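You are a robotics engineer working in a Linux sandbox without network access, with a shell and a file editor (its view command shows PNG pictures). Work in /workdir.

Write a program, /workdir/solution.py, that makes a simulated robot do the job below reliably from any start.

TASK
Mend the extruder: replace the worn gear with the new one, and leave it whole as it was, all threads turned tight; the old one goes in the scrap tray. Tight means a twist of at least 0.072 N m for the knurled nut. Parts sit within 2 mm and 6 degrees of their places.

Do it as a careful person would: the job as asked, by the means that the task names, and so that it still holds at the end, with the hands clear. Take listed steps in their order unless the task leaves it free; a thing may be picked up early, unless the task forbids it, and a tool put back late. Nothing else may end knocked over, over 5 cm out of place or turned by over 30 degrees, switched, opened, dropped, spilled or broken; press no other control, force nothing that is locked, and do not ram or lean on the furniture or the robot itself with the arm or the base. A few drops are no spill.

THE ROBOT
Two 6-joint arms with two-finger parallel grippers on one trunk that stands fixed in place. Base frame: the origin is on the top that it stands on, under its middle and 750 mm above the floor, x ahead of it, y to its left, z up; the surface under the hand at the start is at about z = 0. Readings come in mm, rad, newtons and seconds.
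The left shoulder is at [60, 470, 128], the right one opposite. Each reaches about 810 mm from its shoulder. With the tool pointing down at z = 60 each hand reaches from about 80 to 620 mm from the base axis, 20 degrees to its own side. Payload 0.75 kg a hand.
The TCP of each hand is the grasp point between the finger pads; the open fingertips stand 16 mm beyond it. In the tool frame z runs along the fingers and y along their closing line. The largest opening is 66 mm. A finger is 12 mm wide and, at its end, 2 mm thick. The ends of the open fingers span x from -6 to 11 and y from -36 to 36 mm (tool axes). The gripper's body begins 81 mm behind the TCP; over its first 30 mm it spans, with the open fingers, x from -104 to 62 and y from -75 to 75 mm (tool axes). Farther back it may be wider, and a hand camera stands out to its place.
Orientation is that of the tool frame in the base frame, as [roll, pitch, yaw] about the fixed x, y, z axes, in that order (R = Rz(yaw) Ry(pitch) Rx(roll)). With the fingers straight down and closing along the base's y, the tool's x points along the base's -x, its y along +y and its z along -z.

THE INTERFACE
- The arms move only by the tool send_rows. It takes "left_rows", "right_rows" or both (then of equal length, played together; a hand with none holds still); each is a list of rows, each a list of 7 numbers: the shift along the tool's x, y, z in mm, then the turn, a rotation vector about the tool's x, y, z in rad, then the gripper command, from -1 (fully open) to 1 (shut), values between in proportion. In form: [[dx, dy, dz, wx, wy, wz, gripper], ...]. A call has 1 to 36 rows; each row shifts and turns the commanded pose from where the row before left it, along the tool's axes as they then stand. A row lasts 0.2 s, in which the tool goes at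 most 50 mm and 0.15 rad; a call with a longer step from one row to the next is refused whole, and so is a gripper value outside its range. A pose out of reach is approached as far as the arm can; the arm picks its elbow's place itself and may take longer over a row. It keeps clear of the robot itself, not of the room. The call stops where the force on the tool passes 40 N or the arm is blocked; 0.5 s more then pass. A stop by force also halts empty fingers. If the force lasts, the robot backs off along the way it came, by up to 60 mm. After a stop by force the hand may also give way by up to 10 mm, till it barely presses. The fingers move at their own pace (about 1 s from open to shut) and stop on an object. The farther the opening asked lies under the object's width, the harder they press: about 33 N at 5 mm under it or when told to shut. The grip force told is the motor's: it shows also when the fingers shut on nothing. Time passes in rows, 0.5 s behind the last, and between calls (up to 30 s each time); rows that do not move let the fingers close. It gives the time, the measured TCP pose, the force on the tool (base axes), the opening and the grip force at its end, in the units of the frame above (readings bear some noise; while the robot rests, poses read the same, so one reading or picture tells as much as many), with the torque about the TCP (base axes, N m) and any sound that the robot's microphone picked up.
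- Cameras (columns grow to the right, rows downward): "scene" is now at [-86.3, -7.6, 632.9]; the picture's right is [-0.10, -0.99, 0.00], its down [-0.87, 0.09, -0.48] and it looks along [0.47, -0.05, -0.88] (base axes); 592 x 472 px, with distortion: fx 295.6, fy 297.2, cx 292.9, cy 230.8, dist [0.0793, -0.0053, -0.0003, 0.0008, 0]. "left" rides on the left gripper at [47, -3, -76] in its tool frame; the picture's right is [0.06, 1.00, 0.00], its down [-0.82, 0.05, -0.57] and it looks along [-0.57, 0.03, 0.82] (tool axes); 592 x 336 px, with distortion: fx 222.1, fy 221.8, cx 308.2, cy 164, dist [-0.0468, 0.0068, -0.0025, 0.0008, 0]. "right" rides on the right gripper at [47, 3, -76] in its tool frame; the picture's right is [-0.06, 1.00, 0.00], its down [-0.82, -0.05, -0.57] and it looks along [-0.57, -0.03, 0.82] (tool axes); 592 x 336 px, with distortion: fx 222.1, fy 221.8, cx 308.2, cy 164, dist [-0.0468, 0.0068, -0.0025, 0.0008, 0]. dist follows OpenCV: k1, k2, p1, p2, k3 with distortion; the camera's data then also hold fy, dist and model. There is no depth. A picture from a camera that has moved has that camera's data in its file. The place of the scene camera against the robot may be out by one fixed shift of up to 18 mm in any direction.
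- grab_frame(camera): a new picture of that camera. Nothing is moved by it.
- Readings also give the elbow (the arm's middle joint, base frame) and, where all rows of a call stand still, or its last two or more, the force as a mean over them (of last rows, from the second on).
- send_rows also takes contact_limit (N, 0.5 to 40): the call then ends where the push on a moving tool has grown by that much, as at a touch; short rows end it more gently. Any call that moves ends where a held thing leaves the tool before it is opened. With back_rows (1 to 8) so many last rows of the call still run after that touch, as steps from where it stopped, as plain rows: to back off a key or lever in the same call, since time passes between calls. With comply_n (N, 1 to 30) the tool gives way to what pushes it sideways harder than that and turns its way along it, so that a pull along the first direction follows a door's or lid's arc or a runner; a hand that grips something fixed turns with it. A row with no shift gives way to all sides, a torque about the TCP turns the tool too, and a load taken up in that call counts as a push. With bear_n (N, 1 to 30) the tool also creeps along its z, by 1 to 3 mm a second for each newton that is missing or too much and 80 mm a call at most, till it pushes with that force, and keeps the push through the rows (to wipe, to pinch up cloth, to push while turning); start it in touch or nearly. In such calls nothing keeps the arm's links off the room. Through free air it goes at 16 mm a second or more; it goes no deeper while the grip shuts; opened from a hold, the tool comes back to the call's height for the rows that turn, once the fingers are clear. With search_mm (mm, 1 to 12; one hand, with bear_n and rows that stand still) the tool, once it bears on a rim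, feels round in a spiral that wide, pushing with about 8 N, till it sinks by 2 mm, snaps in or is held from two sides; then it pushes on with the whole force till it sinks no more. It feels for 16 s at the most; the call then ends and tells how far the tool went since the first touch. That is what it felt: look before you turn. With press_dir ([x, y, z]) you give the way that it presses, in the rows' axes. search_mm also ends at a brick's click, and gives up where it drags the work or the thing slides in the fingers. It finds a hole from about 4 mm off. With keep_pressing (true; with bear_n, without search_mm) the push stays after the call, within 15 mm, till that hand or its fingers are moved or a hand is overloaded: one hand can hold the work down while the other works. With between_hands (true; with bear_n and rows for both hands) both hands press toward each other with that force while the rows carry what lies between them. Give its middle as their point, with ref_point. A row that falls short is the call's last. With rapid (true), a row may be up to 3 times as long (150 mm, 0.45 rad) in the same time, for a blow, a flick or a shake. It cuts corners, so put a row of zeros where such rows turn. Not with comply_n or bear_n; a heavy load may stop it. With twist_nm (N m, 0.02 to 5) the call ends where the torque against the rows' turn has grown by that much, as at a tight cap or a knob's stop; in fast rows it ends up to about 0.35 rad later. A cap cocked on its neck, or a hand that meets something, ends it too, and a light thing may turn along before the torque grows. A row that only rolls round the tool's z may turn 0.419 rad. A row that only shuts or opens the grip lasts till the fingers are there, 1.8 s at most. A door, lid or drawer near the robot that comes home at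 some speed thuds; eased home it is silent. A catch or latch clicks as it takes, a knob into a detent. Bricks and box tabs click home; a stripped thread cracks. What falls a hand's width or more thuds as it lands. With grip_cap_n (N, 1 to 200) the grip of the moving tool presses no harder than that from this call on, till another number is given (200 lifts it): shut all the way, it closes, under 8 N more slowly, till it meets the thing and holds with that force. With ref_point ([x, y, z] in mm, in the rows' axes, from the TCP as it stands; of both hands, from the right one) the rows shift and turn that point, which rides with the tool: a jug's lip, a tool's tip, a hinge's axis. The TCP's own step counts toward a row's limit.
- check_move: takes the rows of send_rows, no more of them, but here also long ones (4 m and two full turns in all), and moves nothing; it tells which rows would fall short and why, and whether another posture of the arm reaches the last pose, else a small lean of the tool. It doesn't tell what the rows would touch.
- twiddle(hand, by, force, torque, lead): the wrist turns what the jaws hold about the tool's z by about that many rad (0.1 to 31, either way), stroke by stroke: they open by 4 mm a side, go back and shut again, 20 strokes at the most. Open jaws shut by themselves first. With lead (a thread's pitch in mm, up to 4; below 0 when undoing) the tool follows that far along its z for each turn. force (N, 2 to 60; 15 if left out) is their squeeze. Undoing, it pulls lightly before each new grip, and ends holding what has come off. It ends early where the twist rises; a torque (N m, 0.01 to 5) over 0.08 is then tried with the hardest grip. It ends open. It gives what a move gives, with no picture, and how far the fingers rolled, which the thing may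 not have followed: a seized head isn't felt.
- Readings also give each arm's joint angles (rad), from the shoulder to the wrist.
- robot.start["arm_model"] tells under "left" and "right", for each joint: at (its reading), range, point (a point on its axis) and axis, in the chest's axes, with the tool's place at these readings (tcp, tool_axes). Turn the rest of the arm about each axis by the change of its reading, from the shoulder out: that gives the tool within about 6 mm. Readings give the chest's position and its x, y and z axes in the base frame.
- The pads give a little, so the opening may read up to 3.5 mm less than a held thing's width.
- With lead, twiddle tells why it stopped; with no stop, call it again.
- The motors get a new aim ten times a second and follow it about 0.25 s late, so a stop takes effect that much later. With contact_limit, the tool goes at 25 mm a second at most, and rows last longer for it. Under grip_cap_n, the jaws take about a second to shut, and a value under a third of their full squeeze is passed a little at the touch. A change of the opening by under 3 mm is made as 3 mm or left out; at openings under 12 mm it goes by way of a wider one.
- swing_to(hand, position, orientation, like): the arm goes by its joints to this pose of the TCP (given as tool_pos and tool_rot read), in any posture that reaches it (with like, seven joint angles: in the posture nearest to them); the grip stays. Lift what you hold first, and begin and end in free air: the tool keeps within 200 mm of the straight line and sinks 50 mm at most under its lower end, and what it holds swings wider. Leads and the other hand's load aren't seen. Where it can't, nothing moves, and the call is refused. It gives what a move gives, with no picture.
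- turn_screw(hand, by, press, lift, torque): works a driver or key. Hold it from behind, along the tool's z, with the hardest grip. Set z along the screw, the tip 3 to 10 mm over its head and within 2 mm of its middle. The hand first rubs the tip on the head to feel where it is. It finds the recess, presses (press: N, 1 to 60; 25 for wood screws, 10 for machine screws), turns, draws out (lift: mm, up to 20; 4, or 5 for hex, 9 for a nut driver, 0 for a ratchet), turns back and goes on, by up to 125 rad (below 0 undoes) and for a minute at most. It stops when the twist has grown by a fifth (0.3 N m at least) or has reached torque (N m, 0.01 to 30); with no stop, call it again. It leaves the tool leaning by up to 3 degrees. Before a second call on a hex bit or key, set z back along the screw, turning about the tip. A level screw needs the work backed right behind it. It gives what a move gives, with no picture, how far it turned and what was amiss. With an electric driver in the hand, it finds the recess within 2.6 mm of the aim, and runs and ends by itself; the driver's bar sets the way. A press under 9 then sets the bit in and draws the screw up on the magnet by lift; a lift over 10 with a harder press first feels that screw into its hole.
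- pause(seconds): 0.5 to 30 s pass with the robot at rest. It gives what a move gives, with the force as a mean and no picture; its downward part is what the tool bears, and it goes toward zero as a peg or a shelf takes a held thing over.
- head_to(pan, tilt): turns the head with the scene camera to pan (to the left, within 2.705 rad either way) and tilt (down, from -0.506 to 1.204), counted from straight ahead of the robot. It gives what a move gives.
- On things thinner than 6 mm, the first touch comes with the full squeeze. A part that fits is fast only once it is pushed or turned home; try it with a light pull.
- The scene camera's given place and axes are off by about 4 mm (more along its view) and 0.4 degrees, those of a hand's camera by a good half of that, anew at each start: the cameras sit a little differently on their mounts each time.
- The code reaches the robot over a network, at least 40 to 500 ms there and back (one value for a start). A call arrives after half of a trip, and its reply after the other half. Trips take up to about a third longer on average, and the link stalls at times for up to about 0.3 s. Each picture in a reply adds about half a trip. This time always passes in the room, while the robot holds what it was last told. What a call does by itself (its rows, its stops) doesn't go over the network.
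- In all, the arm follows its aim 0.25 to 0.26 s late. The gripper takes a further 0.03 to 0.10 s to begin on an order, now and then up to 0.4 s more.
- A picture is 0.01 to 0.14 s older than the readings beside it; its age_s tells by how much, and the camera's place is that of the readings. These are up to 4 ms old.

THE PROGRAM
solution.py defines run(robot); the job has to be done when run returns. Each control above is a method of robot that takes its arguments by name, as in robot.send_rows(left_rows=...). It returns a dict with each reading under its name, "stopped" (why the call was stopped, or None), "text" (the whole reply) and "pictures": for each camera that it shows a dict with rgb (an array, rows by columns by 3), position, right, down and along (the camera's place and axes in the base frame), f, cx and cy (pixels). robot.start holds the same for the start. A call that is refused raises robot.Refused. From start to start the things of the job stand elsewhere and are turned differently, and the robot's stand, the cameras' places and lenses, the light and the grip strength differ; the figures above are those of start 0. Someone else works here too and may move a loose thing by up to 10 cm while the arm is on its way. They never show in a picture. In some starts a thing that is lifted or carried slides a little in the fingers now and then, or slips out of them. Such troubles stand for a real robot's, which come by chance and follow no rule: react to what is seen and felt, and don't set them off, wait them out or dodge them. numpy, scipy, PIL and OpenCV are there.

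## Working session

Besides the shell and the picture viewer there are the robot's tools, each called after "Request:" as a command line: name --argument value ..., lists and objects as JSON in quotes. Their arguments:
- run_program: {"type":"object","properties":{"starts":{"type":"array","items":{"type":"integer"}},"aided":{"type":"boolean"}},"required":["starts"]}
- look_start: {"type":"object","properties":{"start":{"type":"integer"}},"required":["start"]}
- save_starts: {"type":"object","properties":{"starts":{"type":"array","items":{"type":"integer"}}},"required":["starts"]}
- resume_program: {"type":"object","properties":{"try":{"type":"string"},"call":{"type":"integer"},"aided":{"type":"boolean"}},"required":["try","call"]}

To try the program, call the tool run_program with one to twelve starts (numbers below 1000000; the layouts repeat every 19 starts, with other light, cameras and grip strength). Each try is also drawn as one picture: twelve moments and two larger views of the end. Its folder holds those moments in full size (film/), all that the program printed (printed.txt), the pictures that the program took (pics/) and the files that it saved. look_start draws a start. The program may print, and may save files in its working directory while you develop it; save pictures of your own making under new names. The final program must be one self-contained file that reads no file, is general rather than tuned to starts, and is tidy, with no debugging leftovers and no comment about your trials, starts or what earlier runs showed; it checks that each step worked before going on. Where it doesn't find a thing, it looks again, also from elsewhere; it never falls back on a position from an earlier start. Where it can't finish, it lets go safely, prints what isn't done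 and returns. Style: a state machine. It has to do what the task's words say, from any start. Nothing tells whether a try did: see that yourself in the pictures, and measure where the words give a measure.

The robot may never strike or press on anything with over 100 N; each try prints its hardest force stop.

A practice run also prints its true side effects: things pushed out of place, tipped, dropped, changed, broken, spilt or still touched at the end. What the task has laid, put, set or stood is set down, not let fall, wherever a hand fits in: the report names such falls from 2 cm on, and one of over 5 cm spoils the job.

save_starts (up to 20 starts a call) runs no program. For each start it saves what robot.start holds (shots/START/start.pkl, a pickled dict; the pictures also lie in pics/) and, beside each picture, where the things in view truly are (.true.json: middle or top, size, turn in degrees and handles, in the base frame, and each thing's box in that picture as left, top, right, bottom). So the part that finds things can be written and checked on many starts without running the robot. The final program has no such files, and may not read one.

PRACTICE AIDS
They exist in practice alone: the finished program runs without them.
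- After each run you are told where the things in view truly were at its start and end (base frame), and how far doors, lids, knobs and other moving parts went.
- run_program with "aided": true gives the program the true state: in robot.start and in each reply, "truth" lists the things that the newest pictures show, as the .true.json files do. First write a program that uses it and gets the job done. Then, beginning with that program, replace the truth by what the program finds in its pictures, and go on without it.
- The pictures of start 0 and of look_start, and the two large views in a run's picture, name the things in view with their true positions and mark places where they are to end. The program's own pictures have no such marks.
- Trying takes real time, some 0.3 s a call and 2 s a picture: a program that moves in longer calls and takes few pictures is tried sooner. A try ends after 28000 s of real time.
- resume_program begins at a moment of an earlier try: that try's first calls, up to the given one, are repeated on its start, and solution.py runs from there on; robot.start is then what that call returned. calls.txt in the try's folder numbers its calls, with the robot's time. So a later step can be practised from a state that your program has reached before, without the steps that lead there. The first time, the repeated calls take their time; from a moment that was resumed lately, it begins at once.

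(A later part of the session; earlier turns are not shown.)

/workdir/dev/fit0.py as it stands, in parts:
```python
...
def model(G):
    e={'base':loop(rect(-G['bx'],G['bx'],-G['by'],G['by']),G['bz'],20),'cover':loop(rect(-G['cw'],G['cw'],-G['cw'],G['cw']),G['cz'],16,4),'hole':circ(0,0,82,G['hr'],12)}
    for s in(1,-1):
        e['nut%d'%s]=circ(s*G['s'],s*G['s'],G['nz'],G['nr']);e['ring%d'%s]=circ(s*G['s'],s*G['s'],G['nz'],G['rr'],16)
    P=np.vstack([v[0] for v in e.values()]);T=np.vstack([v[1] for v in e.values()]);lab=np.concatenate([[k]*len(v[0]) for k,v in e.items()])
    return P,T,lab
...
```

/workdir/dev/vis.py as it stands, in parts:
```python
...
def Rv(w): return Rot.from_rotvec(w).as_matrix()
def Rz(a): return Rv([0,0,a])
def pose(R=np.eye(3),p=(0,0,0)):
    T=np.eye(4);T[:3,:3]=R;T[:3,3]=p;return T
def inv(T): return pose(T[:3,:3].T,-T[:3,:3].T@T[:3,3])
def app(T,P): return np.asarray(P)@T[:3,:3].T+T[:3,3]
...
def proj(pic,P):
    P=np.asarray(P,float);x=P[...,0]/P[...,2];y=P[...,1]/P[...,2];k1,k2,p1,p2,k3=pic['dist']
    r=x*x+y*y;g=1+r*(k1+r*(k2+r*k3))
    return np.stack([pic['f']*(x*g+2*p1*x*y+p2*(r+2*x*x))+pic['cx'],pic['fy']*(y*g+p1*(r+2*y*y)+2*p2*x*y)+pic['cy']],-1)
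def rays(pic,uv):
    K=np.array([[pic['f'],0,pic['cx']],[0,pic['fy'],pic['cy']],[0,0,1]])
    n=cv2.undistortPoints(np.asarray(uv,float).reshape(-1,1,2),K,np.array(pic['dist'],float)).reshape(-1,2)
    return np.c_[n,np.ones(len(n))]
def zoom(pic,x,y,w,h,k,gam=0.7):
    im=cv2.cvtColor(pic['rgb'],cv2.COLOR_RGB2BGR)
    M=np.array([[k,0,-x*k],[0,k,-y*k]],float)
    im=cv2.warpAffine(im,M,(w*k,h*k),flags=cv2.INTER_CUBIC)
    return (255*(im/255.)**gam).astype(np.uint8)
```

View /workdir/tmp/a.png

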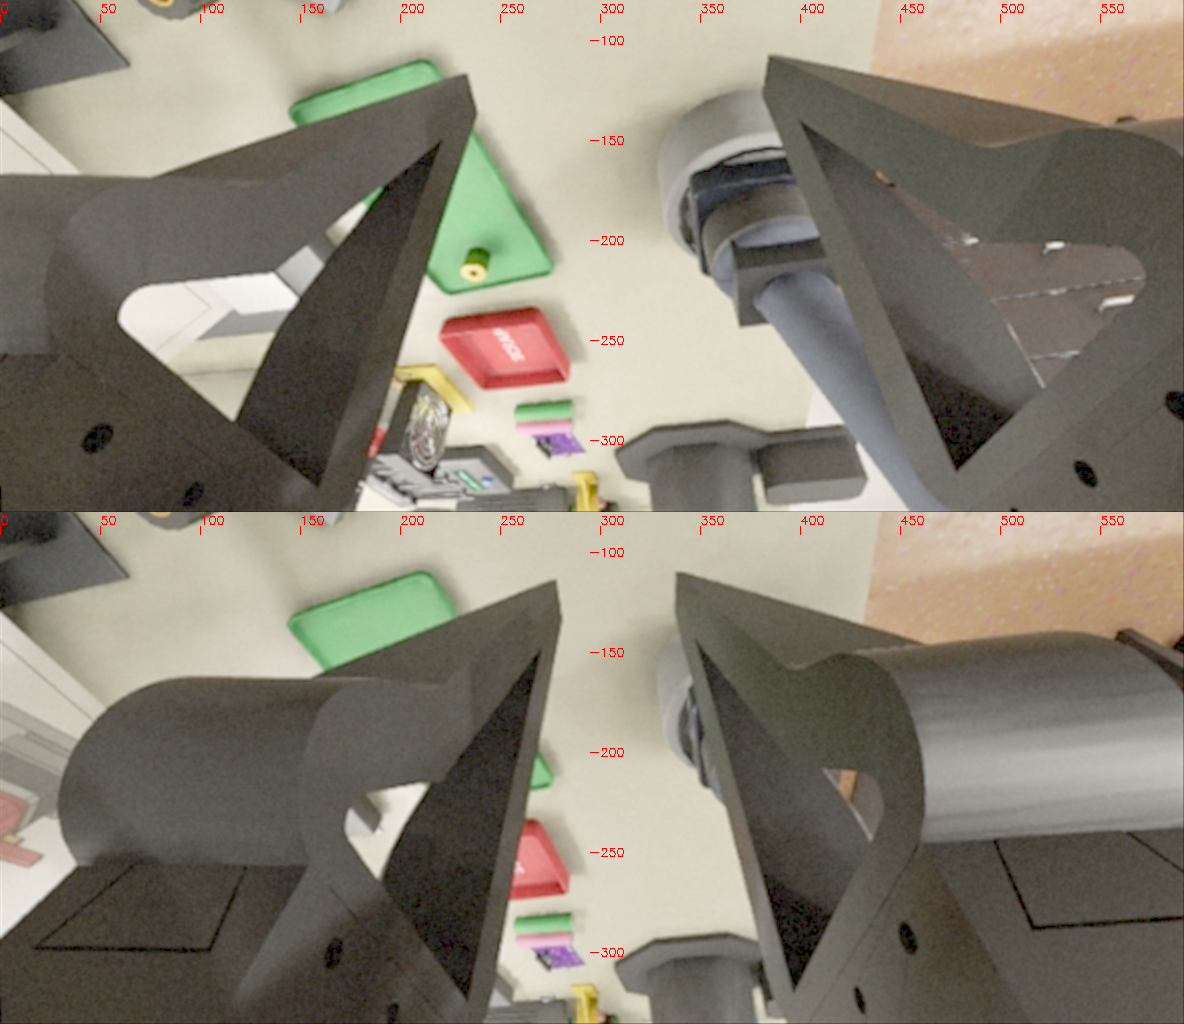

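```bash
cd /workdir; cat > dev/trk.py <<'E'
from vis import *
from scipy.optimize import least_squares

class Solid:
    """An upright convex prism, or a cylinder, of one paint."""
    def __init__(s, paint, z0, z1, outline=None, disc=None, weight=1.0, name=''):
        s.paint, s.z0, s.z1, s.disc, s.weight, s.name = paint, z0, z1, disc, weight, name
        if disc is not None:
            a = np.arange(20) * np.pi / 10
            outline = np.array(disc[:2]) + disc[2] * 1.006 * np.c_[np.cos(a), np.sin(a)]
        s.outline = np.array(outline, float)
        d = np.roll(s.outline, -1, 0) - s.outline
        n = np.c_[d[:, 1], -d[:, 0]] / np.linalg.norm(d, axis=1)[:, None]
        s.planes = np.vstack([np.c_[n, 0 * n[:, 0], -(n * s.outline).sum(1)], [0, 0, 1, -z1], [0, 0, -1, z0]])
        s.corners = np.vstack([np.c_[s.outline, np.full(len(n), z)] for z in (z0, z1)])
    def edges(s, eye, like=None):
        like = like or s
        P, T = [], []
        def line(a, b, length):
            n = max(1, int(length / 2.2)); f = (np.arange(n) + 1) / (n + 1)
            P.append(a + f[:, None] * (b - a)); T.append(np.tile((b - a) / np.linalg.norm(b - a), (n, 1)))
        if s.disc is not None:
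            c, r = np.array(s.disc[:2], float), s.disc[2]
            n = int(10 + 2.2 * like.disc[2]); a = np.arange(n) * 2 * np.pi / n
            for z in (s.z0, s.z1):
                P.append(np.c_[c[0] + r * np.cos(a), c[1] + r * np.sin(a), z + 0 * a]); T.append(np.c_[-np.sin(a), np.cos(a), 0 * a])
            d = eye[:2] - c; half = np.arccos(min(1, r / max(np.linalg.norm(d), 1e-6)))
            ups = [c + r * np.array([np.cos(b), np.sin(b)]) for b in np.arctan2(d[1], d[0]) + np.array([half, -half])]
        else:
            ups = s.outline
            for a, b, l in zip(s.outline, np.roll(s.outline, -1, 0), np.linalg.norm(np.roll(like.outline, -1, 0) - like.outline, axis=1)):
                for z in (s.z0, s.z1):
                    line(np.r_[a, z], np.r_[b, z], l)
        for u in ups:
            line(np.r_[u, s.z0], np.r_[u, s.z1], like.z1 - like.z0)
        return np.vstack(P), np.vstack(T)

def box(x0,x1,y0,y1,c=0):
    if c==0: return [[x0,y0],[x1,y0],[x1,y1],[x0,y1]]
    return [[x0+c,y0],[x1-c,y0],[x1,y0+c],[x1,y1-c],[x1-c,y1],[x0+c,y1],[x0,y1-c],[x0,y0+c]]

def cast(solids, eye, D):
    """For rays eye + t D: the first solid met (-1: none) and its t."""
    first = np.full(len(D), -1); depth = np.full(len(D), np.inf)
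    for k, s in enumerate(solids):
        b = D @ s.planes[:, :3].T
        b[np.abs(b) < 1e-9] = 1e-9
        t = -(s.planes[:, :3] @ eye + s.planes[:, 3]) / b
        lo = np.where(b < 0, t, 0).max(1); hi = np.where(b > 0, t, np.inf).min(1)
        hit = (lo < hi) & (lo < depth)
        first[hit] = k; depth[hit] = lo[hit]
    return first, depth

def channels(pic):
    if 'ch' not in pic:
        rgb = pic['rgb'].astype(np.float32)
        pic['ch'] = rgb
    return pic['ch']

# direction in RGB along which a paint stands out
TINT = {'red': np.array([1, -.5, -.5]) / 1.22, 'brass': np.array([.6, .4, -1]) / 1.23, 'green': np.array([-.5, 1, -.5]) / 1.22, 'dark': -np.ones(3) / 1.73}
RANK = ['red', 'green', 'brass', 'dark']
def contours(solids, pic, M, mask=None, ground='table'):
    """Visible borders between two paints: points, image normals, contrast directions."""
    eye = inv(M)[:3, 3]
    E = [s.edges(eye) for s in solids]
    own = np.concatenate([[k] * len(e[0]) for k, e in enumerate(E)])
    P, T = np.vstack([e[0] for e in E]), np.vstack([e[1] for e in E])
    idx = np.arange(len(P))
    D = P - eye; dist = np.linalg.norm(D, axis=1)
    N = np.cross(T, D); ln = np.linalg.norm(N, axis=1); N /= np.maximum(ln, 1e-9)[:, None]
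    Pc = app(M, P); uv = proj(pic, Pc); h, w = pic['rgb'].shape[:2]
    ok = (Pc[:, 2] > 20) & (uv > 4).all(1) & (uv < [w - 5, h - 5]).all(1) & (ln > .15 * dist) & (np.abs(Pc[:, :2]) < 1.6 * Pc[:, 2:]).all(1)
    if mask is not None:
        ui = np.clip(uv, 0, [w - 1, h - 1]).astype(int); ok &= mask[ui[:, 1], ui[:, 0]] == 0
    P, T, N, D, dist, own, idx, uv = (a[ok] for a in (P, T, N, D, dist, own, idx, uv))
    paints = np.array([s.paint for s in solids] + [ground])
    side = []; ok = np.ones(len(P), bool); near = np.zeros(len(P), bool)
    for sg in (1, -1):
        k1, t1 = cast(solids, eye, D + sg * .15 * N)
        k2, _ = cast(solids, eye, D + sg * N * (1.5 * dist / pic['f'])[:, None])
        ok &= ((t1 - 1) * dist > -1.0) & (paints[k1] == paints[k2]); near |= k1 == own
        side.append(paints[k1])
    ok &= near & (side[0] != side[1]) & (side[0] != 'any') & (side[1] != 'any')
    tint = np.zeros((len(P), 3))
    for name in RANK[::-1]:
        tint[side[0] == name] = TINT[name]; tint[side[1] == name] = -TINT[name]
    wt = np.array([s.weight for s in solids])[own]; ok &= wt > 0
    t = proj(pic, app(M, P + .1 * T)) - uv; nv = np.c_[t[:, 1], -t[:, 0]] / np.maximum(np.linalg.norm(t, axis=1), 1e-9)[:, None]
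    nv *= np.sign(((proj(pic, app(M, P + .1 * N)) - uv) * nv).sum(1))[:, None]
    return dict(P=P[ok], uv=uv[ok], nv=nv[ok], tint=tint[ok], wt=wt[ok], idx=idx[ok], own=own[ok])

def find_edges(pic, uv, nv, tint, L):
    img = channels(pic)
    s = np.arange(-L - 1, L + 1.01, 0.5); tv = np.c_[-nv[:, 1], nv[:, 0]]; acc = 0
    for k in (-.8, 0, .8):
        q = ((uv + k * tv)[:, None] + s[None, :, None] * nv[:, None]).astype(np.float32)
        acc = acc + cv2.remap(img, q[..., 0], q[..., 1], cv2.INTER_CUBIC, borderMode=cv2.BORDER_REPLICATE) / 3
    d = acc[:, 2:] - acc[:, :-2]; s = s[1:-1]
    g = np.where(tint.any(1)[:, None], (d * tint[:, None]).sum(2), np.linalg.norm(d, axis=2))
    pk = (g[:, 1:-1] >= g[:, 2:]) & (g[:, 1:-1] > g[:, :-2]) & (g[:, 1:-1] > 4)
    sc = np.where(pk, np.sqrt(np.clip(g[:, 1:-1], 0, 80)) * np.exp(-.5 * (s[1:-1] / (0.8 * L)) ** 2), 0)
    k = sc.argmax(1) + 1; i = np.arange(len(k)); a, b, c = g[i, k - 1], g[i, k], g[i, k + 1]
    ok = sc.max(1) > 0
    off = np.where(ok, s[k] + 0.25 * (a - c) / np.minimum(a - 2 * b + c, -1e-6), 0)
    return uv + off[:, None] * nv, np.where(ok, np.sqrt(np.clip(b / 25, 0, 1)), 0)

def step(M, x, c):
    return M @ pose(Rv(x[:3]), x[3:] + c - Rv(x[:3]) @ c)

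def track(solids, pic, M, mask=None, Ls=(8, 6, 4, 3, 2, 2), c=np.array([0, 0, 80.]), sig=(.1, .1, 1, 50, 50, 50), ground='table'):
    M0 = M; x = np.zeros(6); sig = np.array(sig, float)
    for L in Ls:
        C = contours(solids, pic, M, mask, ground)
        if len(C['P']) < 8: return M0, 0.
        q, w = find_edges(pic, C['uv'], C['nv'], C['tint'], L)
        res = lambda x: ((proj(pic, app(step(M0, x, c), C['P'])) - q) * C['nv']).sum(1)
        for it in range(4):
            r = res(x); J = np.array([(res(x + d) - r) / d.sum() for d in np.diag([1e-4] * 3 + [1e-2] * 3)]).T
            W = w * C['wt'] / (1 + (r / (L / 5)) ** 2) / (L / 3) ** 2
            x = x - np.linalg.solve(J.T @ (W[:, None] * J) + np.diag(sig ** -2), J.T @ (W * r) + x / sig ** 2)
        M = step(M0, x, c)
    return M, float((C['wt'] * (w > 0) * (np.abs(res(x)) < .8)).sum() / C['wt'].sum())

def redness(pic):
    rgb = pic['rgb'].astype(np.float32)
    return np.clip(((rgb[..., 0] - rgb[..., 1:].max(2)) / (rgb[..., 0] + 25) - .2) / .15, 0, 1)
def darkness(pic):
    v = pic['rgb'].max(2).astype(np.float32)
    return np.clip((.75 - v / np.percentile(v, 70)) / .2, 0, 1) * (1 - redness(pic))
def paint_image(solids, pic, M):
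    img = np.zeros(pic['rgb'].shape[:2] + (2,), np.float32); lab = np.zeros(pic['rgb'].shape[:2], np.uint8)
    for s in sorted(solids, key=lambda s: s.z1):
        hull = cv2.convexHull(np.int32(np.clip(proj(pic, app(M, s.corners)), -2000, 2000) * 8))
        cv2.fillConvexPoly(lab, hull, {'red': 2, 'dark': 3}.get(s.paint, 1), cv2.LINE_8, 3)
    return lab
def coarse(solids, pic, C, E, yaws, reach, c=np.array([0, 0, 80.]), mask=None):
    """Best place of the solids about E (turned by each of yaws, shifted by up to reach px)."""
    seen = np.dstack([redness(pic), .4 * darkness(pic)])
    pad = 400; seen = cv2.copyMakeBorder(seen, pad, pad, pad, pad, cv2.BORDER_CONSTANT, value=0); found = []
    for yaw in yaws:
        Ey = E @ pose(Rz(yaw)); M = inv(C) @ Ey; lab = paint_image(solids, pic, M)
        if not (lab == 2).any(): continue
        x, y, w, h = cv2.boundingRect(cv2.dilate((lab > 1).astype(np.uint8), np.ones((15, 15))))
        t = lab[y:y + h, x:x + w]
        T = np.dstack([np.where(t == 2, 1, -1), np.where(t == 3, 1, np.where(t == 2, 0, -.2))]).astype(np.float32)
        S = cv2.matchTemplate(seen[pad + y - reach:pad + y + h + reach, pad + x - reach:pad + x + w + reach], T, cv2.TM_CCORR) / ((t == 2).sum() + .4 * (t == 3).sum())
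        _, best, _, at = cv2.minMaxLoc(S)
        uv = proj(pic, app(M, c)) + np.array(at) - reach
        d = C[:3, :3] @ rays(pic, uv)[0]; top = app(Ey, c); up = E[:3, 2]
        hit = C[:3, 3] + d * ((top - C[:3, 3]) @ up) / (d @ up)
        found.append((best, pose(p=hit - top) @ Ey))
    return sorted(found, key=lambda f: -f[0])
def draw(solids, pic, M, roi, k, mask=None, ground='table', im=None):
    im = zoom(pic, *roi, k) if im is None else im
    C = contours(solids, pic, M, mask, ground)
    if len(C['P']):
        q, w = find_edges(pic, C['uv'], C['nv'], C['tint'], 2)
        for u, v, ww in zip(C['uv'], q, w):
            good = ww > 0 and np.linalg.norm(u - v) < .8
            cv2.circle(im, tuple(np.int32((u - roi[:2]) * k * 16)), 16, (255, 255, 0) if good else (255, 0, 255), -1, cv2.LINE_AA, 4)
    return im
E
cat > dev/model.py <<'E'
from trk import *
G=dict(bx=45,by=35,bz=8,cox=26,coz=18,mw=21,mz1=40,mz2=48,pz=53,pw=21,pc=2,cw=21,cc=1.5,cz0=73,cz=82,s=15.5,nr=8.65,nz=96,rr=4.2,hr=2.9,
       lx0=-45,lx1=-2,ly0=18,ly1=23,lz0=55,lz1=64,por=3.5,str=2.5,stz=91)
def extruder(G=G,nuts=(1,-1),cover=True):
    g=type('g',(),G);S=[Solid('plate',0,g.bz,box(-g.bx,g.bx,-g.by,g.by),weight=.5,name='plate'),
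      Solid('plate',g.bz,g.coz,box(-g.cox,g.cox,-g.cox,g.cox,1.5),weight=0,name='collar'),
      Solid('any',g.coz,g.mz2,box(-g.mw,g.mw,-g.mw,g.mw,4),weight=0,name='motor'),
      Solid('red',g.mz2,g.pz,box(-g.pw,g.pw,-g.pw,g.pw,g.pc),weight=.5,name='deck'),
      Solid('red',g.lz0,g.lz1,box(g.lx0,g.lx1,g.ly0,g.ly1),weight=.5,name='lever')]
    for k in(1,-1):
        S.append(Solid('red',g.pz,g.cz0,disc=(k*g.s,k*g.s,g.por),name='post'))
        if k in nuts:
            S.append(Solid('dark',g.cz,g.nz,disc=(k*g.s,k*g.s,g.nr),name='nut'))
            S.append(Solid('brass',g.nz-.1,g.nz+.05,disc=(k*g.s,k*g.s,g.rr),name='ring'))
    if cover:
        S.append(Solid('red',g.cz0,g.cz,box(-g.cw,g.cw,-g.cw,g.cw,g.cc),name='cover'))
        S.append(Solid('hole',g.cz-.1,g.cz+.05,disc=(0,0,g.hr),name='hole'))
    return S
def hand_eye(side='right'):
    s=1 if side=='right' else -1
    R=Rv(np.radians([-26.89,-28.51,90.23]))
    if s<0: R=np.diag([1,-1,1])@R@np.diag([-1,1,1])
    return pose(R,[47,2.8*s,-76.1])
def finger_mask(pic,gap,X):
    m=np.zeros(pic['rgb'].shape[:2],np.uint8)
    for s in(1,-1):
        P=np.array([[8.5,-1,18],[-4,-1,18],[-4,-1,-60],[20,-1,-55],[8.5,3,18],[20,40,-55]],float);P[:,1]=s*(P[:,1]+gap/2)
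        Pc=app(inv(X),P);u=Pc[:,:2]/Pc[:,2:]*pic['f']+[pic['cx'],pic['cy']]
        cv2.fillConvexPoly(m,cv2.convexHull(np.int32(u)),1)
    return m
E
cat > dev/fit1.py <<'E'
import sys;sys.path.insert(0,'dev')
from model import *
import pickle,time
np.set_printoptions(precision=2,suppress=True,linewidth=200)
ALL={};out=[]
for s in (0,1,2,5):
    D=pickle.load(open(f'runs/005_start{s}/log.pkl','rb'));e=D['T']['extruder'];E=pose(Rz(np.radians(e['yaw'])),[*e['centre'][:2],0])
    X=hand_eye();S=extruder();Er=None;t=time.time()
    for l in D['log']:
        if l['tag']=='finger':continue
        pic=l['pic'];C=pose(l['R'],l['p'])@X;m=finger_mask(pic,l['gap'],X)
        if Er is None:
            f=coarse(S,pic,C,E,np.radians(np.arange(0,360,8)),60);print([(round(a,2),round(np.degrees(np.arctan2(b[1,0],b[0,0])))) for a,b in f[:6]]);Er=f[0][1]
        else: Er=coarse(S,pic,C,Er,[0],15)[0][1]
        M,sc=track(S,pic,inv(C)@Er,m,Ls=(8,8,6,6,4,3,2,2));l['M']=M;l['sc']=sc
        Ep=C@M
        if sc>.6: Er=Ep
        print(s,l['tag'],round(sc,2),np.degrees(Rot.from_matrix(E[:3,:3]@Ep[:3,:3].T).as_rotvec()),app(E,[0,0,82])-app(Ep,[0,0,82]))
        if s==2 and len(out)<6 and l['tag']=='roll':out.append(draw(S,pic,M,(220,0,170,150),3,m))
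        pic.pop('ch',0)
    ALL[s]=D;print(time.time()-t)
pickle.dump(ALL,open('tmp/A5.pkl','wb'))
cv2.imwrite('tmp/a.png',np.vstack([np.hstack(out[i:i+3]) for i in (0,3)]))
E
export OMP_NUM_THREADS=1; python3 dev/fit1.py | awk 'NR<23 || NR%3==0'
```

```text
[(0.69, -99), (0.68, -91), (0.65, 85), (0.63, 93), (0.6, -83), (0.59, -107)]
0 roll 0.79 [ 0.53 -2.54 -1.67] [ 9.16 10.1  -2.67]
0 roll 0.87 [ 0.48 -4.86 -2.1 ] [ 9.4   8.53 -2.28]
0 roll 0.87 [ 0.4  -5.16 -2.23] [ 8.31  7.62 -1.83]
0 roll 0.86 [ 0.11 -5.33 -2.22] [ 7.23  7.47 -1.49]
0 roll 0.91 [ 0.4  -4.8  -2.27] [ 9.36  9.92 -2.25]
0 roll 0.91 [ 0.1  -4.84 -2.22] [ 8.62 10.85 -1.79]
0 roll 0.91 [ 0.2  -4.95 -2.26] [ 7.35 11.29 -1.7 ]
0 roll 0.87 [-0.2  -5.9  -1.99] [ 6.44 10.64 -1.92]
0 shift 0.84 [ 0.32 -4.71 -2.05] [ 7.95  9.6  -2.27]
0 shift 0.92 [ 0.3  -4.93 -2.41] [10.59  9.97 -2.32]
0 shift 0.89 [ 0.07 -5.13 -2.81] [14.25 10.6  -2.59]
0 shift 0.85 [-0.07 -4.84 -2.73] [13.65  9.24  0.07]
0 shift 0.78 [-1.58 -4.87 -3.59] [16.37  7.24  3.01]
0 shift 0.72 [ 1.24 -3.26 -0.83] [9.8  9.53 6.35]
0 shift 0.86 [ 1.94 -1.28 -2.32] [ 7.98 11.78  5.94]
0 shift 0.86 [-2.59 -5.37 -2.47] [15.53  6.99 -5.58]
0 shift 0.83 [-0.73 -5.06 -2.22] [10.81  8.47 -5.33]
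0 shift 0.86 [ 1.06 -4.26 -1.96] [ 7.6  10.34  0.49]
0 shift 0.91 [ 0.6  -4.79 -2.12] [ 8.55 10.13 -3.02]
4.392406702041626
[(0.74, -61), (0.72, -53), (0.66, -69), (0.63, 123), (0.63, -45), (0.61, 131)]
1 roll 0.89 [-1.73 -2.21  1.63] [ 7.66 -9.43 -1.28]
1 roll 0.86 [-2.01 -1.95  1.52] [10.02 -8.48 -0.69]
1 roll 0.86 [-1.83 -2.05  1.81] [ 8.26 -1.31 -0.19]
1 shift 0.87 [-2.32 -1.75  1.31] [ 11.77 -10.09  -0.68]
1 shift 0.69 [-2.97 -0.52  2.12] [11.46 -7.09  2.29]
1 shift 0.9 [-3.19 -2.08  1.52] [  8.52 -10.36  -2.74]
4.261672258377075
2 roll 0.87 [ 2.99  0.09 -3.51] [-5.05 10.25  1.13]
2 roll 0.85 [ 3.11 -0.12 -3.56] [-6.08 11.12  1.6 ]
2 roll 0.78 [ 2.56  0.41 -3.41] [-8.74  9.92  1.51]
2 shift 0.83 [ 3.1  -0.29 -3.6 ] [-5.82 13.18  1.58]
2 shift 0.78 [ 1.33  2.53 -3.49] [-6.94  9.23  2.44]
2 shift 0.78 [ 2.81 -1.25 -3.22] [-3.22 12.56  2.26]
4.51742696762085
5 roll 0.85 [ 0.72 -2.38  1.67] [4.99 4.32 0.3 ]
5 roll 0.86 [ 0.55 -2.55  1.56] [4.35 4.79 0.47]
5 roll 0.83 [ 0.05 -1.92  1.61] [2.28 4.29 0.31]
5 shift 0.82 [ 0.61 -2.63  1.16] [6.71 4.88 1.  ]
5 shift 0.72 [ 0.11 -0.78  1.35] [4.25 7.81 4.25]
5 shift 0.77 [ 0.25 -3.29  2.27] [ 4.07  2.4  -0.12]
3.9439637660980225
```

View /workdir/tmp/a.png

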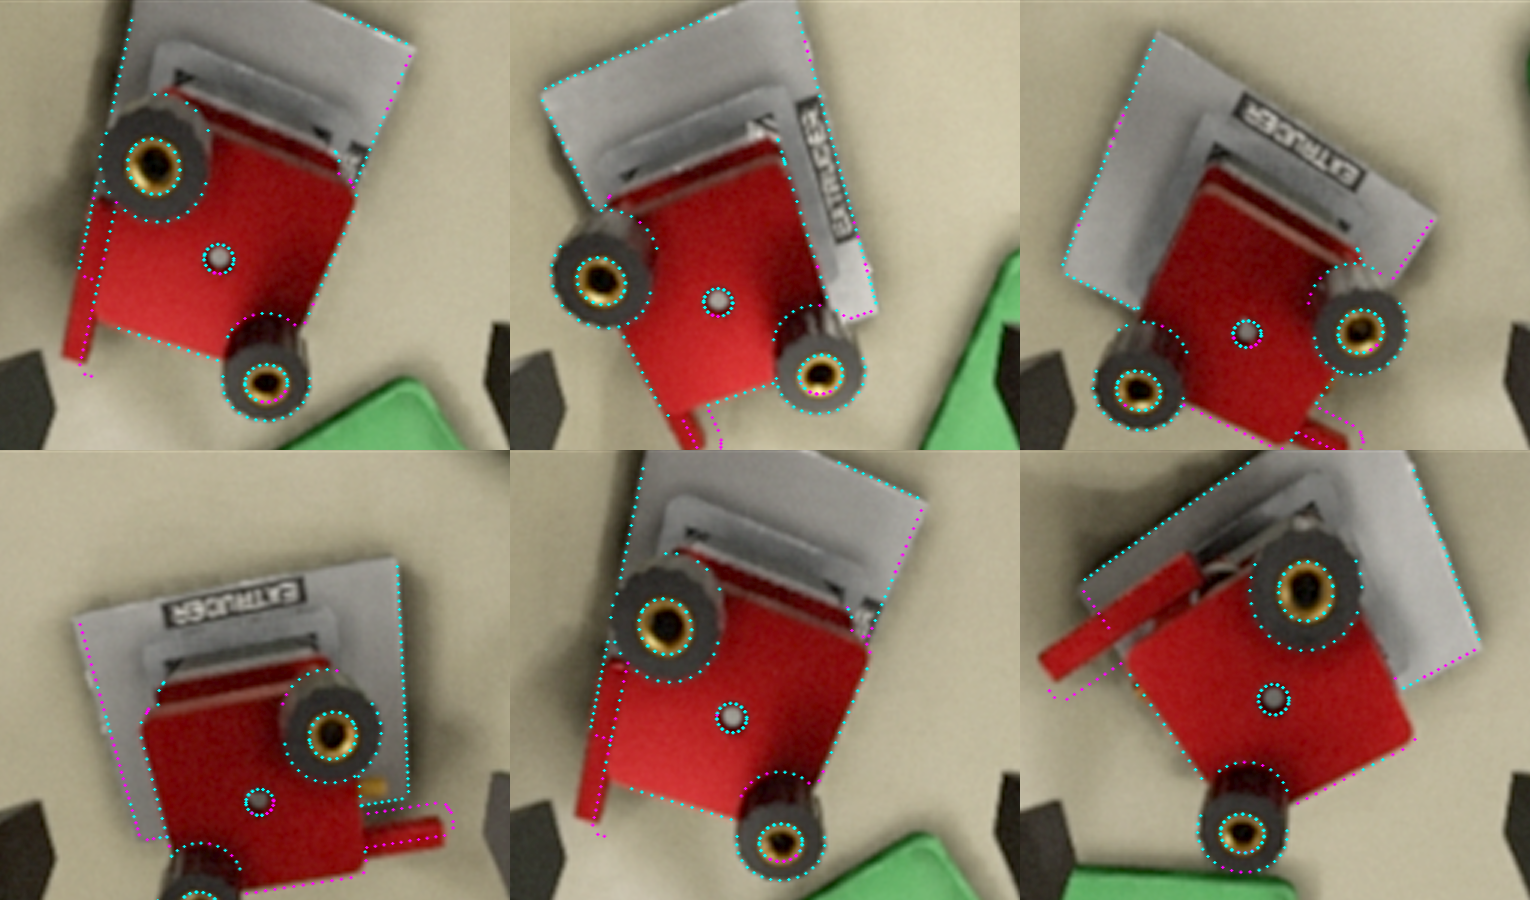

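```bash
cd /workdir; python3 - <<'E'
s=open('dev/trk.py').read()
s=s.replace("def __init__(s, paint, z0, z1, outline=None, disc=None, weight=1.0, name=''):","def __init__(s, paint, z0, z1, outline=None, disc=None, weight=1.0, name='', wall=None):\n        s.wall = wall or paint")
s=s.replace("""        lo = np.where(b < 0, t, 0).max(1); hi""","""        enter = np.where(b < 0, t, 0); lo = enter.max(1); hi""")
s=s.replace("first[hit] = k; depth","first[hit] = 2 * k + (enter[hit, -2] < lo[hit]); depth")
s=s.replace("paints = np.array([s.paint for s in solids] + [ground])","paints = np.array([p for s in solids for p in (s.paint, s.wall)] + [ground])")
s=s.replace("near |= k1 == own","near |= k1 // 2 == own")
s=s.replace("""        k2, _ = cast(solids, eye, D + sg * N * (1.5 * dist / pic['f'])[:, None])
        ok &= ((t1 - 1) * dist > -1.0) & (paints[k1] == paints[k2])""","""        k2, _ = cast(solids, eye, D + sg * N * (1.5 * dist / pic['f'])[:, None])
        ok &= ((t1 - 1) * dist > -1.0) & ((paints[k1] == paints[k2]) | (paints[k1] == 'shade'))""")
s=s.replace("    tint = np.zeros((len(P), 3))\n","    ok &= ~(np.isin(side, ['shade', ground]).all(0))\n    tint = np.zeros((len(P), 3))\n")
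open('dev/trk.py','w').write(s)
s=open('dev/model.py').read()
s=s.replace("weight=.5,name='plate')","weight=.5,name='plate',wall='shade')").replace("lx0=-45,lx1=-2,ly0=18,ly1=23","lx0=-42,lx1=-2,ly0=20,ly1=25")
open('dev/model.py','w').write(s)
E
cat > dev/geo.py <<'E'
from model import *
def geo_ba(frames,G,keys,iters=3,L=2,prior=3.0,quiet=False):
    """frames: dict(pic,M,build(G)->solids,mask,ground)"""
    for it in range(iters):
        H=np.eye(len(keys))/prior**2;g=np.zeros(len(keys));allr=[]
        for f in frames:
            S=f['build'](G);pic=f['pic'];c=f.get('c',np.array([0,0,80.]));gr=f.get('ground','table')
            f['M'],f['sc']=track(S,pic,f['M'],f['mask'],Ls=(L,),c=c,ground=gr,sig=f.get('sig',(.1,.1,1,50,50,50)));M=f['M']
            if f['sc']<.55:continue
            C=contours(S,pic,M,f['mask'],gr);q,w=find_edges(pic,C['uv'],C['nv'],C['tint'],L);eye=inv(M)[:3,3]
            res=lambda M,P:((proj(pic,app(M,P))-q)*C['nv']).sum(1)
            r=res(M,C['P']);W=w*C['wt']/(1+(r/(L/5))**2)/.3**2;allr.append(r[w>0])
            Jp=np.array([(res(step(M,d,c),C['P'])-r)/d.sum() for d in np.diag([1e-4]*3+[1e-2]*3)]).T
            Jg=[]
            for k in keys:
                g2=dict(G);g2[k]+=.01;P=np.vstack([a.edges(eye,b)[0] for a,b in zip(f['build'](g2),S)])[C['idx']];Jg.append((res(M,P)-r)/.01)
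            Jg=np.array(Jg).T;A=Jp.T@(W[:,None]*Jp)+np.diag(np.array(f.get('sig',(.1,.1,1,50,50,50)),float)**-2);B=Jp.T@(W[:,None]*Jg)
            H+=Jg.T@(W[:,None]*Jg)-B.T@np.linalg.solve(A,B);g+=Jg.T@(W*r)-B.T@np.linalg.solve(A,Jp.T@(W*r));pic.pop('ch',0)
        d=-np.linalg.solve(H,g)*1.3
        for k,v in zip(keys,d):G[k]+=float(v)
    sd=np.sqrt(np.diag(np.linalg.inv(H)))
    if not quiet:print(', '.join(f"{k}={G[k]:.2f}"+(f"(~{s:.1f})" if s>.1 else '') for k,s in zip(keys,sd)),'| med',np.median(np.abs(np.concatenate(allr))).round(3),len(allr),len(frames))
E
cat > dev/ba1.py <<'E'
import sys;sys.path.insert(0,'dev')
from geo import *
import pickle
np.set_printoptions(precision=2,suppress=True,linewidth=200)
A=pickle.load(open('tmp/A5.pkl','rb'));X=hand_eye()
fr=[]
for s,D in A.items():
    for l in D['log']:
        if l['tag']!='finger': l.update(build=extruder,mask=finger_mask(l['pic'],l['gap'],X));fr.append(l)
keys='bx by bz mz2 pw cw cc cz0 nr nz rr hr lx0 lx1 ly0 ly1 lz0 lz1'.split()
for L in(5,4,3,2,2):geo_ba(fr,G,keys,3,L)
for s,D in A.items():
    e=D['T']['extruder'];E=pose(Rz(np.radians(e['yaw'])),[*e['centre'][:2],0])
    for l in D['log']:
        if l['tag']!='finger':
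            Ep=pose(l['R'],l['p'])@X@l['M'];l.pop('build')
            if s in(0,2):print(s,l['tag'],round(l['sc'],2),np.degrees(Rot.from_matrix(E[:3,:3]@Ep[:3,:3].T).as_rotvec()),app(E,[0,0,82])-app(Ep,[0,0,82]))
pickle.dump(A,open('tmp/A5b.pkl','wb'));pickle.dump(G,open('tmp/G.pkl','wb'))
E
export OMP_NUM_THREADS=1; time python3 dev/ba1.py
```

```text
bx=44.81, by=34.76, bz=11.53(~0.1), mz2=51.25(~0.9), pw=20.84, cw=20.76, cc=2.02, cz0=74.71(~0.2), nr=8.51, nz=96.43, rr=4.41, hr=2.68, lx0=-43.32, lx1=-5.48, ly0=21.80, ly1=28.03, lz0=58.48(~0.1), lz1=62.10 | med 0.213 76 76
bx=44.84, by=34.79, bz=11.45(~0.1), mz2=51.26(~0.9), pw=20.86, cw=20.77, cc=1.99, cz0=74.83(~0.2), nr=8.51, nz=96.46, rr=4.41, hr=2.68, lx0=-43.48, lx1=-4.49, ly0=21.77, ly1=28.15, lz0=60.45(~0.1), lz1=61.84 | med 0.206 75 76
bx=44.95, by=34.89, bz=11.02(~0.1), mz2=50.91(~1.0), pw=20.91, cw=20.79, cc=2.00, cz0=74.88(~0.2), nr=8.51, nz=96.52, rr=4.41, hr=2.69, lx0=-43.60, lx1=-4.34, ly0=21.76, ly1=28.27, lz0=60.70, lz1=61.54 | med 0.199 76 76
bx=45.05, by=35.00, bz=10.66(~0.1), mz2=50.78(~0.9), pw=20.94, cw=20.80, cc=2.00, cz0=74.64(~0.2), nr=8.50, nz=96.57, rr=4.41, hr=2.70, lx0=-43.66, lx1=-4.13, ly0=21.75, ly1=28.31, lz0=60.86, lz1=61.47 | med 0.192 76 76
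bx=45.08, by=35.03, bz=10.57(~0.1), mz2=50.95(~0.9), pw=20.95, cw=20.81, cc=2.01, cz0=74.60(~0.2), nr=8.50, nz=96.59, rr=4.41, hr=2.70, lx0=-43.73, lx1=-4.02, ly0=21.73, ly1=28.34, lz0=61.01, lz1=61.33 | med 0.193 76 76
0 roll 0.97 [ 0.53 -5.23 -2.21] [ 9.57 10.07 -1.85]
0 roll 0.95 [ 0.59 -5.36 -2.21] [ 9.53  8.59 -2.14]
0 roll 0.95 [ 0.58 -5.13 -2.33] [ 8.36  7.66 -1.4 ]
0 roll 0.91 [ 0.21 -5.34 -2.31] [ 7.27  7.47 -1.14]
0 roll 0.95 [ 0.33 -4.99 -2.25] [ 9.37  9.81 -1.53]
0 roll 0.96 [ 0.04 -5.   -2.07] [ 8.7  10.87 -1.53]
0 roll 0.96 [-0.04 -5.02 -2.15] [ 7.3  11.32 -1.67]
0 roll 0.99 [-0.06 -5.23 -2.32] [ 6.2  10.57 -1.91]
0 shift 0.95 [ 0.28 -5.28 -2.1 ] [ 8.    9.57 -1.78]
0 shift 0.95 [ 0.3  -5.04 -2.41] [10.62  9.81 -1.37]
0 shift 0.96 [-0.07 -5.54 -2.92] [14.32 10.57 -2.36]
0 shift 0.95 [ 0.04 -5.09 -2.6 ] [13.69  9.13  0.51]
0 shift 0.94 [-0.12 -5.11 -2.62] [16.75  8.29  2.25]
0 shift 0.91 [ 1.34 -4.78 -2.19] [10.86 10.55  4.26]
0 shift 0.88 [ 2.2  -4.81 -2.46] [ 5.84 11.43  8.65]
0 shift 0.95 [-1.06 -5.22 -2.33] [15.81  7.05 -4.3 ]
0 shift 0.96 [-0.62 -5.18 -2.03] [10.86  8.45 -5.01]
0 shift 0.98 [ 1.13 -5.01 -2.16] [ 7.7  10.34  0.9 ]
0 shift 0.97 [ 0.73 -5.25 -2.1 ] [ 8.69 10.16 -2.76]
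2 roll 0.95 [ 2.89 -0.2  -3.51] [-6.03 11.36  1.64]
2 roll 0.97 [ 2.82 -0.11 -3.5 ] [-5.2  10.21  1.78]
2 roll 0.9 [ 2.71 -0.23 -3.45] [-5.07  9.05  1.66]
2 roll 0.93 [ 2.46 -0.04 -3.42] [-6.02  7.82  1.78]
2 roll 0.97 [ 2.94 -0.11 -3.57] [-6.   11.06  1.76]
2 roll 0.97 [ 3.06 -0.05 -3.39] [-7.09 11.45  1.31]
2 roll 0.98 [ 2.81  0.1  -3.45] [-8.13 11.14  1.59]
2 roll 0.97 [ 2.63  0.18 -3.38] [-8.68  9.86  1.46]
2 shift 0.93 [ 2.97 -0.16 -3.62] [-5.91 10.53  1.79]
2 shift 0.97 [ 2.91 -0.23 -3.48] [-5.51 11.48  1.45]
2 shift 0.97 [ 2.98 -0.19 -3.55] [-5.75 13.15  1.56]
2 shift 0.9 [ 2.92 -0.16 -3.6 ] [-4.09 11.26  3.71]
2 shift 0.91 [ 2.84 -0.01 -3.51] [-2.34 10.27  5.53]
2 shift 0.9 [ 2.93  0.69 -3.2 ] [-7.21  8.81  3.28]
2 shift 0.69 [ 6.45 -0.83 -2.22] [-21.74   6.65  14.85]
2 shift 0.87 [ 2.71 -0.94 -3.33] [-0.63 12.85  3.81]
2 shift 0.92 [ 3.05 -0.57 -3.45] [-3.3  12.78  1.81]
2 shift 0.94 [ 3.12  0.24 -3.51] [-8.18  9.25  1.14]
2 shift 0.92 [ 2.8  -0.01 -3.46] [-6.6  11.09  0.93]
real	2m34.195s
user	2m27.155s
sys	0m0.183s
```

```bash
cd /workdir; cat > dev/kin.py <<'E'
from vis import *
class Chain:
    def __init__(s,m,chest=(0,0,128.15)):
        u=[0,1,3,4,5,6];s.at=np.array(m['at'])[u];s.pt=np.array(m['point'])[u]+chest;s.ax=np.array(m['axis'])[u];s.ax/=np.linalg.norm(s.ax,axis=1)[:,None]
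        s.home=pose(Rot.from_matrix(np.array(m['tool_axes']).T).as_matrix(),np.array(m['tcp'])+chest);s.range=np.array(m['range'])[u]
    def fk(s,q):
        T=np.eye(4);P=[];A=[]
        for p,a,d in zip(s.pt,s.ax,q-s.at):
            P.append(app(T,p));A.append(T[:3,:3]@a);R=Rv(a*d);T=T@pose(R,p-R@p)
        return T@s.home,np.array(P),np.array(A)
    def ik(s,T,q):
        q=np.array(q,float)
        for i in range(30):
            F,P,A=s.fk(q);e=np.r_[T[:3,3]-F[:3,3],200*Rot.from_matrix(T[:3,:3]@F[:3,:3].T).as_rotvec()]
            if np.abs(e).max()<1e-3:break
            J=np.c_[np.cross(A,F[:3,3]-P),200*A].T;d=np.linalg.solve(J.T@J+np.eye(6),J.T@e);q+=d*min(1,.5/np.abs(d).max())
        return q
def q6(q): return np.array(q)[[0,1,3,4,5,6]]
E
cat > dev/cal1.py <<'E'
import sys;sys.path.insert(0,'dev')
from model import *
from kin import *
import pickle
np.set_printoptions(precision=2,suppress=True,linewidth=200)
A=pickle.load(open('tmp/A5b.pkl','rb'));X0=hand_eye();c=np.array([0,0,80.])
for s,D in A.items():
    ch=Chain(D['model']['right']);e=D['T']['extruder'];E0=pose(Rz(np.radians(e['yaw'])),[*e['centre'][:2],0])
    F=[l for l in D['log'] if l['tag']!='finger' and l['sc']>.8]
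    for l in F:
        l['T']=pose(l['R'],l['p']);l['qq']=ch.ik(l['T'],q6(l['q']));T,P,Ax=ch.fk(l['qq'])
        ms=[(.8,(P[1]+P[2])/2),(.9,(P[2]+P[4])/2),(1.0,(P[4]+T[:3,3])/2)]
        l['tau']=np.array([sum(m*9.8e-3*np.cross(p-P[j],[0,0,-1])@Ax[j] for m,p in ms[[0,0,1,2,2,2][j]:]) for j in range(6)])
    print('start',s,'ik-read',np.abs([l['qq']-q6(l['q']) for l in F]).max()*1000,'tau',F[0]['tau'])
    for mode in('joint','joint+grav','joint+grav+E'):
        def f(x):
            X=X0@pose(Rv(x[:3]),x[3:6]);E=step(E0,np.r_[0,0,x[6],x[7:10]],c);r=[]
            for l in F:
                d=x[10:16]+(x[16:22]*l['tau'] if 'grav' in mode else 0)
                M=inv(ch.fk(l['qq']+d)[0]@X)@E;Dl=inv(l['M'])@M
                r.append(np.r_[app(Dl,c)-c,Rot.from_matrix(Dl[:3,:3]).as_rotvec()*60])
            return np.r_[np.ravel(r),x[:3]*30,x[3:6]*.15,x[6]*30,x[7:10]*(.01 if 'E' in mode else .6),x[10:16]*2,x[16:22]*5]
        r=least_squares(f,np.zeros(22),x_scale='jac');x=r.x;R=r.fun[:6*len(F)].reshape(-1,6)
        print(' ',mode,'rms',R.std(0),'X',(X0@pose(Rv(x[:3]),x[3:6]))[:3,3],np.degrees(x[:3]),'E',x[7:10],'b',np.degrees(x[10:16]),'k',np.degrees(x[16:22]))
E
export OMP_NUM_THREADS=1; time python3 dev/cal1.py
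```

```text
start 0 ik-read 2.354165622654227 tau [ 0.    3.65  4.03  0.01  0.   -0.  ]
  joint rms [0.23 0.53 0.45 0.18 0.24 0.12] X [ 46.17   1.53 -79.13] [-0.13 -0.06  0.09] E [-1.61  0.92 -0.06] b [ 3.32  1.22 -0.14 -4.98 -2.81  5.7 ] k [0. 0. 0. 0. 0. 0.]
  joint+grav rms [0.21 0.53 0.46 0.17 0.24 0.12] X [ 46.16   1.51 -79.01] [-0.12 -0.06  0.09] E [-1.58  0.92 -0.04] b [ 3.34  1.22  0.42 -5.02 -2.81  5.67] k [-0.   -0.01 -0.14  2.37 -2.2  -0.  ]
  joint+grav+E rms [0.27 0.44 0.45 0.17 0.22 0.12] X [ 46.12   1.44 -77.83] [-0.13 -0.04  0.11] E [-0.74  9.13 -2.71] b [ 1.66  2.05 -0.07 -5.02 -3.17  5.65] k [-0.   -0.09 -0.07  0.25 -3.74 -0.  ]
start 1 ik-read 3.237860002410997 tau [ 0.    4.39  4.02  0.02 -0.   -0.  ]
  joint rms [0.22 0.27 0.44 0.18 0.18 0.08] X [ 48.09  -1.18 -75.69] [ 0.07 -0.14  0.23] E [ 0.26 -0.58  0.04] b [ 0.45  0.59 -0.66 -2.7   1.31 -0.57] k [0. 0. 0. 0. 0. 0.]
  joint+grav rms [0.22 0.27 0.42 0.16 0.18 0.08] X [ 48.34  -1.19 -75.99] [-0.03 -0.13  0.24] E [ 0.08 -0.2  -0.02] b [ 0.45  1.14 -0.34 -2.7   1.31 -0.57] k [ 0.   -0.09 -0.1   0.06  0.72 -0.  ]
  joint+grav+E rms [0.22 0.26 0.42 0.16 0.18 0.08] X [ 48.35  -1.19 -75.67] [-0.03 -0.13  0.24] E [-0.07 -1.   -0.98] b [ 0.54  0.99 -0.3  -2.71  1.18 -0.55] k [ 0.   -0.07 -0.06  0.27  0.57 -0.  ]
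start 2 ik-read 2.242362019502231 tau [ 0.    4.49  4.04  0.01  0.01 -0.  ]
  joint rms [0.14 0.33 0.33 0.16 0.12 0.11] X [ 46.09   2.6  -78.29] [-0.36 -0.04 -0.  ] E [-1.89 -0.72 -0.09] b [ 1.01 -0.33  0.47  1.   -2.57  2.53] k [0. 0. 0. 0. 0. 0.]
  joint+grav rms [0.17 0.35 0.26 0.13 0.14 0.11] X [ 45.78   2.62 -76.57] [-0.23 -0.05 -0.01] E [-1.38 -0.46 -0.  ] b [ 1.01 -1.19 -0.21  0.98 -2.28  2.56] k [0.   0.13 0.16 2.26 1.94 0.  ]
  joint+grav+E rms [0.09 0.11 0.25 0.13 0.11 0.11] X [ 45.73   2.57 -76.22] [-0.24 -0.04 -0.  ] E [-9.72  5.31 -1.24] b [-0.65  0.35 -1.03  0.98 -2.43  2.47] k [ 0.   -0.01  0.16  0.22  1.28 -0.  ]
start 5 ik-read 2.594080370364127 tau [ 0.    4.56  4.04  0.01  0.   -0.  ]
  joint rms [0.43 0.29 0.61 0.79 0.34 0.34] X [ 46.17   1.76 -76.68] [-0.19  0.21  0.22] E [-0.03  0.11 -0.05] b [ 1.33 -0.28  0.35 -2.05 -1.59 -0.55] k [0. 0. 0. 0. 0. 0.]
  joint+grav rms [0.42 0.29 0.56 0.79 0.36 0.34] X [ 45.88   1.78 -74.8 ] [-0.06  0.2   0.22] E [0.42 0.23 0.06] b [ 1.34 -1.07 -0.09 -2.03 -1.25 -0.57] k [-0.    0.11  0.08  0.22  2.67  0.  ]
  joint+grav+E rms [0.39 0.31 0.55 0.78 0.37 0.34] X [ 45.89   1.8  -75.84] [-0.06  0.2   0.21] E [0.35 5.09 3.3 ] b [ 0.45 -1.59  0.32 -2.02 -0.83 -0.65] k [-0.    0.15 -0.04  0.42  3.31  0.  ]
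real	0m10.071s
user	0m9.416s
sys	0m0.169s
```

```bash
cd /workdir; cat > dev/fing.py <<'E'
import sys;sys.path.insert(0,'dev')
from model import *
import pickle
np.set_printoptions(precision=2,suppress=True,linewidth=200)
A=pickle.load(open('tmp/A5b.pkl','rb'));X0=hand_eye()
roll={0:([46.15,1.5],[-.13,-.05]),1:([48.3,-1.19],[-.03,-.13]),2:([45.75,2.6],[-.24,-.04]),5:([45.9,1.78],[-.06,.2])}
Xs={s:pose(X0[:3,:3]@Rv(np.radians([*v[1],0.1])),[*v[0],-76.1]) for s,v in roll.items()}
pic=A[2]['log'][0]['pic'];X=Xs[2]
def hit(uv,y):
    d=X[:3,:3]@rays(pic,uv)[0];return X[:3,3]+d*(y-X[1,3])/d[1]-[0,np.sign(y)*33,0]
for uv,y in(((385,108),33),((382.5,126),33),((466,330),33),((233.5,117),-33),((237.5,137),-33),((180,325),-33),((550,143),55),((78,167),-55)):print(hit(uv,y))
F=np.array([hit((385,108),33),hit((382.5,126),33),hit((466,330),33),hit((550,143),55)])
F=np.array([F,F]);
def pts(F,gap):
    P=[];T=[];N=[]
    for s,(a,b,c,d) in zip((1,-1),F):
        for p,q,f,sg in((d,a,np.linspace(.35,.96,30),1),(a,b,np.linspace(.25,.75,6),1),(b,c,np.linspace(.03,.85,40),1)):
            m=np.array([1,s,1]);P.append((p+f[:,None]*(q-p)+[0,gap/2,0])*m);T.append(np.tile((q-p)*m*s,(len(f),1)))
    return np.vstack(P),np.vstack(T)/np.linalg.norm(np.vstack(T),axis=1)[:,None]
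fr=[(s,l) for s in A for l in A[s]['log'] if l['tag']=='finger']+[(s,l) for s in A for l in A[s]['log'][6:14:2]]
for L in(8,6,4,3,2,2):
    obs=[]
    for s,l in fr:
        P,T=pts(F,l['gap']);M=inv(Xs[s]);uv=proj(l['pic'],app(M,P));t=proj(l['pic'],app(M,P+.1*T))-uv;nv=np.c_[t[:,1],-t[:,0]]/np.linalg.norm(t,axis=1)[:,None]
        q,w=find_edges(l['pic'],uv,nv,np.tile(np.ones(3)/1.73,(len(P),1)),L)
        q2,w2=find_edges(l['pic'],uv,nv,-np.tile(np.ones(3)/1.73,(len(P),1)),L)
        if L==8 and not obs:print(w.mean(),w2.mean())
        if w2.mean()>w.mean():q,w=q2,w2
        obs.append((q,nv,w>.9))
    def un(x):
        return F+x[:24].reshape(2,4,3),{s:pose(Rv(x[24+6*i:][:3])@Xs[s][:3,:3],Xs[s][:3,3]+x[27+6*i:][:3]) for i,s in enumerate(Xs)}
    def f(x):
        F2,X2=un(x);r=[((proj(l['pic'],app(inv(X2[s]),pts(F2,l['gap'])[0]))-q)*nv).sum(1)[ok] for (s,l),(q,nv,ok) in zip(fr,obs)]
        r=np.concatenate(r);r=np.sign(r)*np.sqrt(np.log1p((r/(L/5))**2))*L/5
        pri=np.mean([X2[s][:2,3]-roll[s][0] for s in X2],0)*30
        rot=np.mean([np.degrees(Rot.from_matrix(X0[:3,:3].T@X2[s][:3,:3]).as_rotvec())[:2]-roll[s][1] for s in X2],0)*30
        return np.r_[r,pri,rot,30*(np.mean([X2[s][2,3] for s in X2])+76.1),x[:24]*.3,(F2[0]-F2[1]).ravel()*.3]
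    r=least_squares(f,np.zeros(48),x_scale='jac',max_nfev=10);F,Xs=un(r.x);print(L,np.median(np.abs(r.fun)))
print(F)
for s in Xs:print(s,Xs[s][:3,3],np.degrees(Rot.from_matrix(X0[:3,:3].T@Xs[s][:3,:3]).as_rotvec()),roll[s])
pickle.dump((F,Xs),open('tmp/F.pkl','wb'))
E
export OMP_NUM_THREADS=1; time python3 dev/fing.py
```

```text
[ 9.08  0.   13.84]
[ 0.71  0.   13.83]
[-11.79   0.   -59.82]
[ 8.11  0.   16.2 ]
[-1.08  0.   14.53]
[-15.26   0.   -56.3 ]
[ 18.84  22.   -35.  ]
[ 18.88 -22.   -34.73]
0.6875139556619325 0.8706881580762653
8 0.1007180983518208
6 0.08207885518491695
4 0.07748951901676429
3 0.0751921772474837
2 0.07336185248787547
2 0.07440154547669192
[[[  8.66   0.33  16.07]
  [ -1.24  -0.13  14.97]
  [-27.11   7.1  -54.21]
  [ 17.77  25.   -34.41]]

 [[  8.57   0.14  15.93]
  [ -1.5   -0.07  15.17]
  [-27.19   7.15 -54.18]
  [ 17.96  24.44 -34.64]]]
0 [ 46.18   0.95 -76.5 ] [-0.19  0.12  0.2 ] ([46.15, 1.5], [-0.13, -0.05])
1 [ 48.24  -1.3  -75.75] [ 0.01 -0.01 -0.03] ([48.3, -1.19], [-0.03, -0.13])
2 [ 45.49   2.68 -76.81] [-0.13 -0.14  0.12] ([45.75, 2.6], [-0.24, -0.04])
5 [ 46.19   2.36 -75.33] [-0.15  0.    0.02] ([45.9, 1.78], [-0.06, 0.2])
real	0m19.897s
user	0m18.734s
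sys	0m0.275s
```

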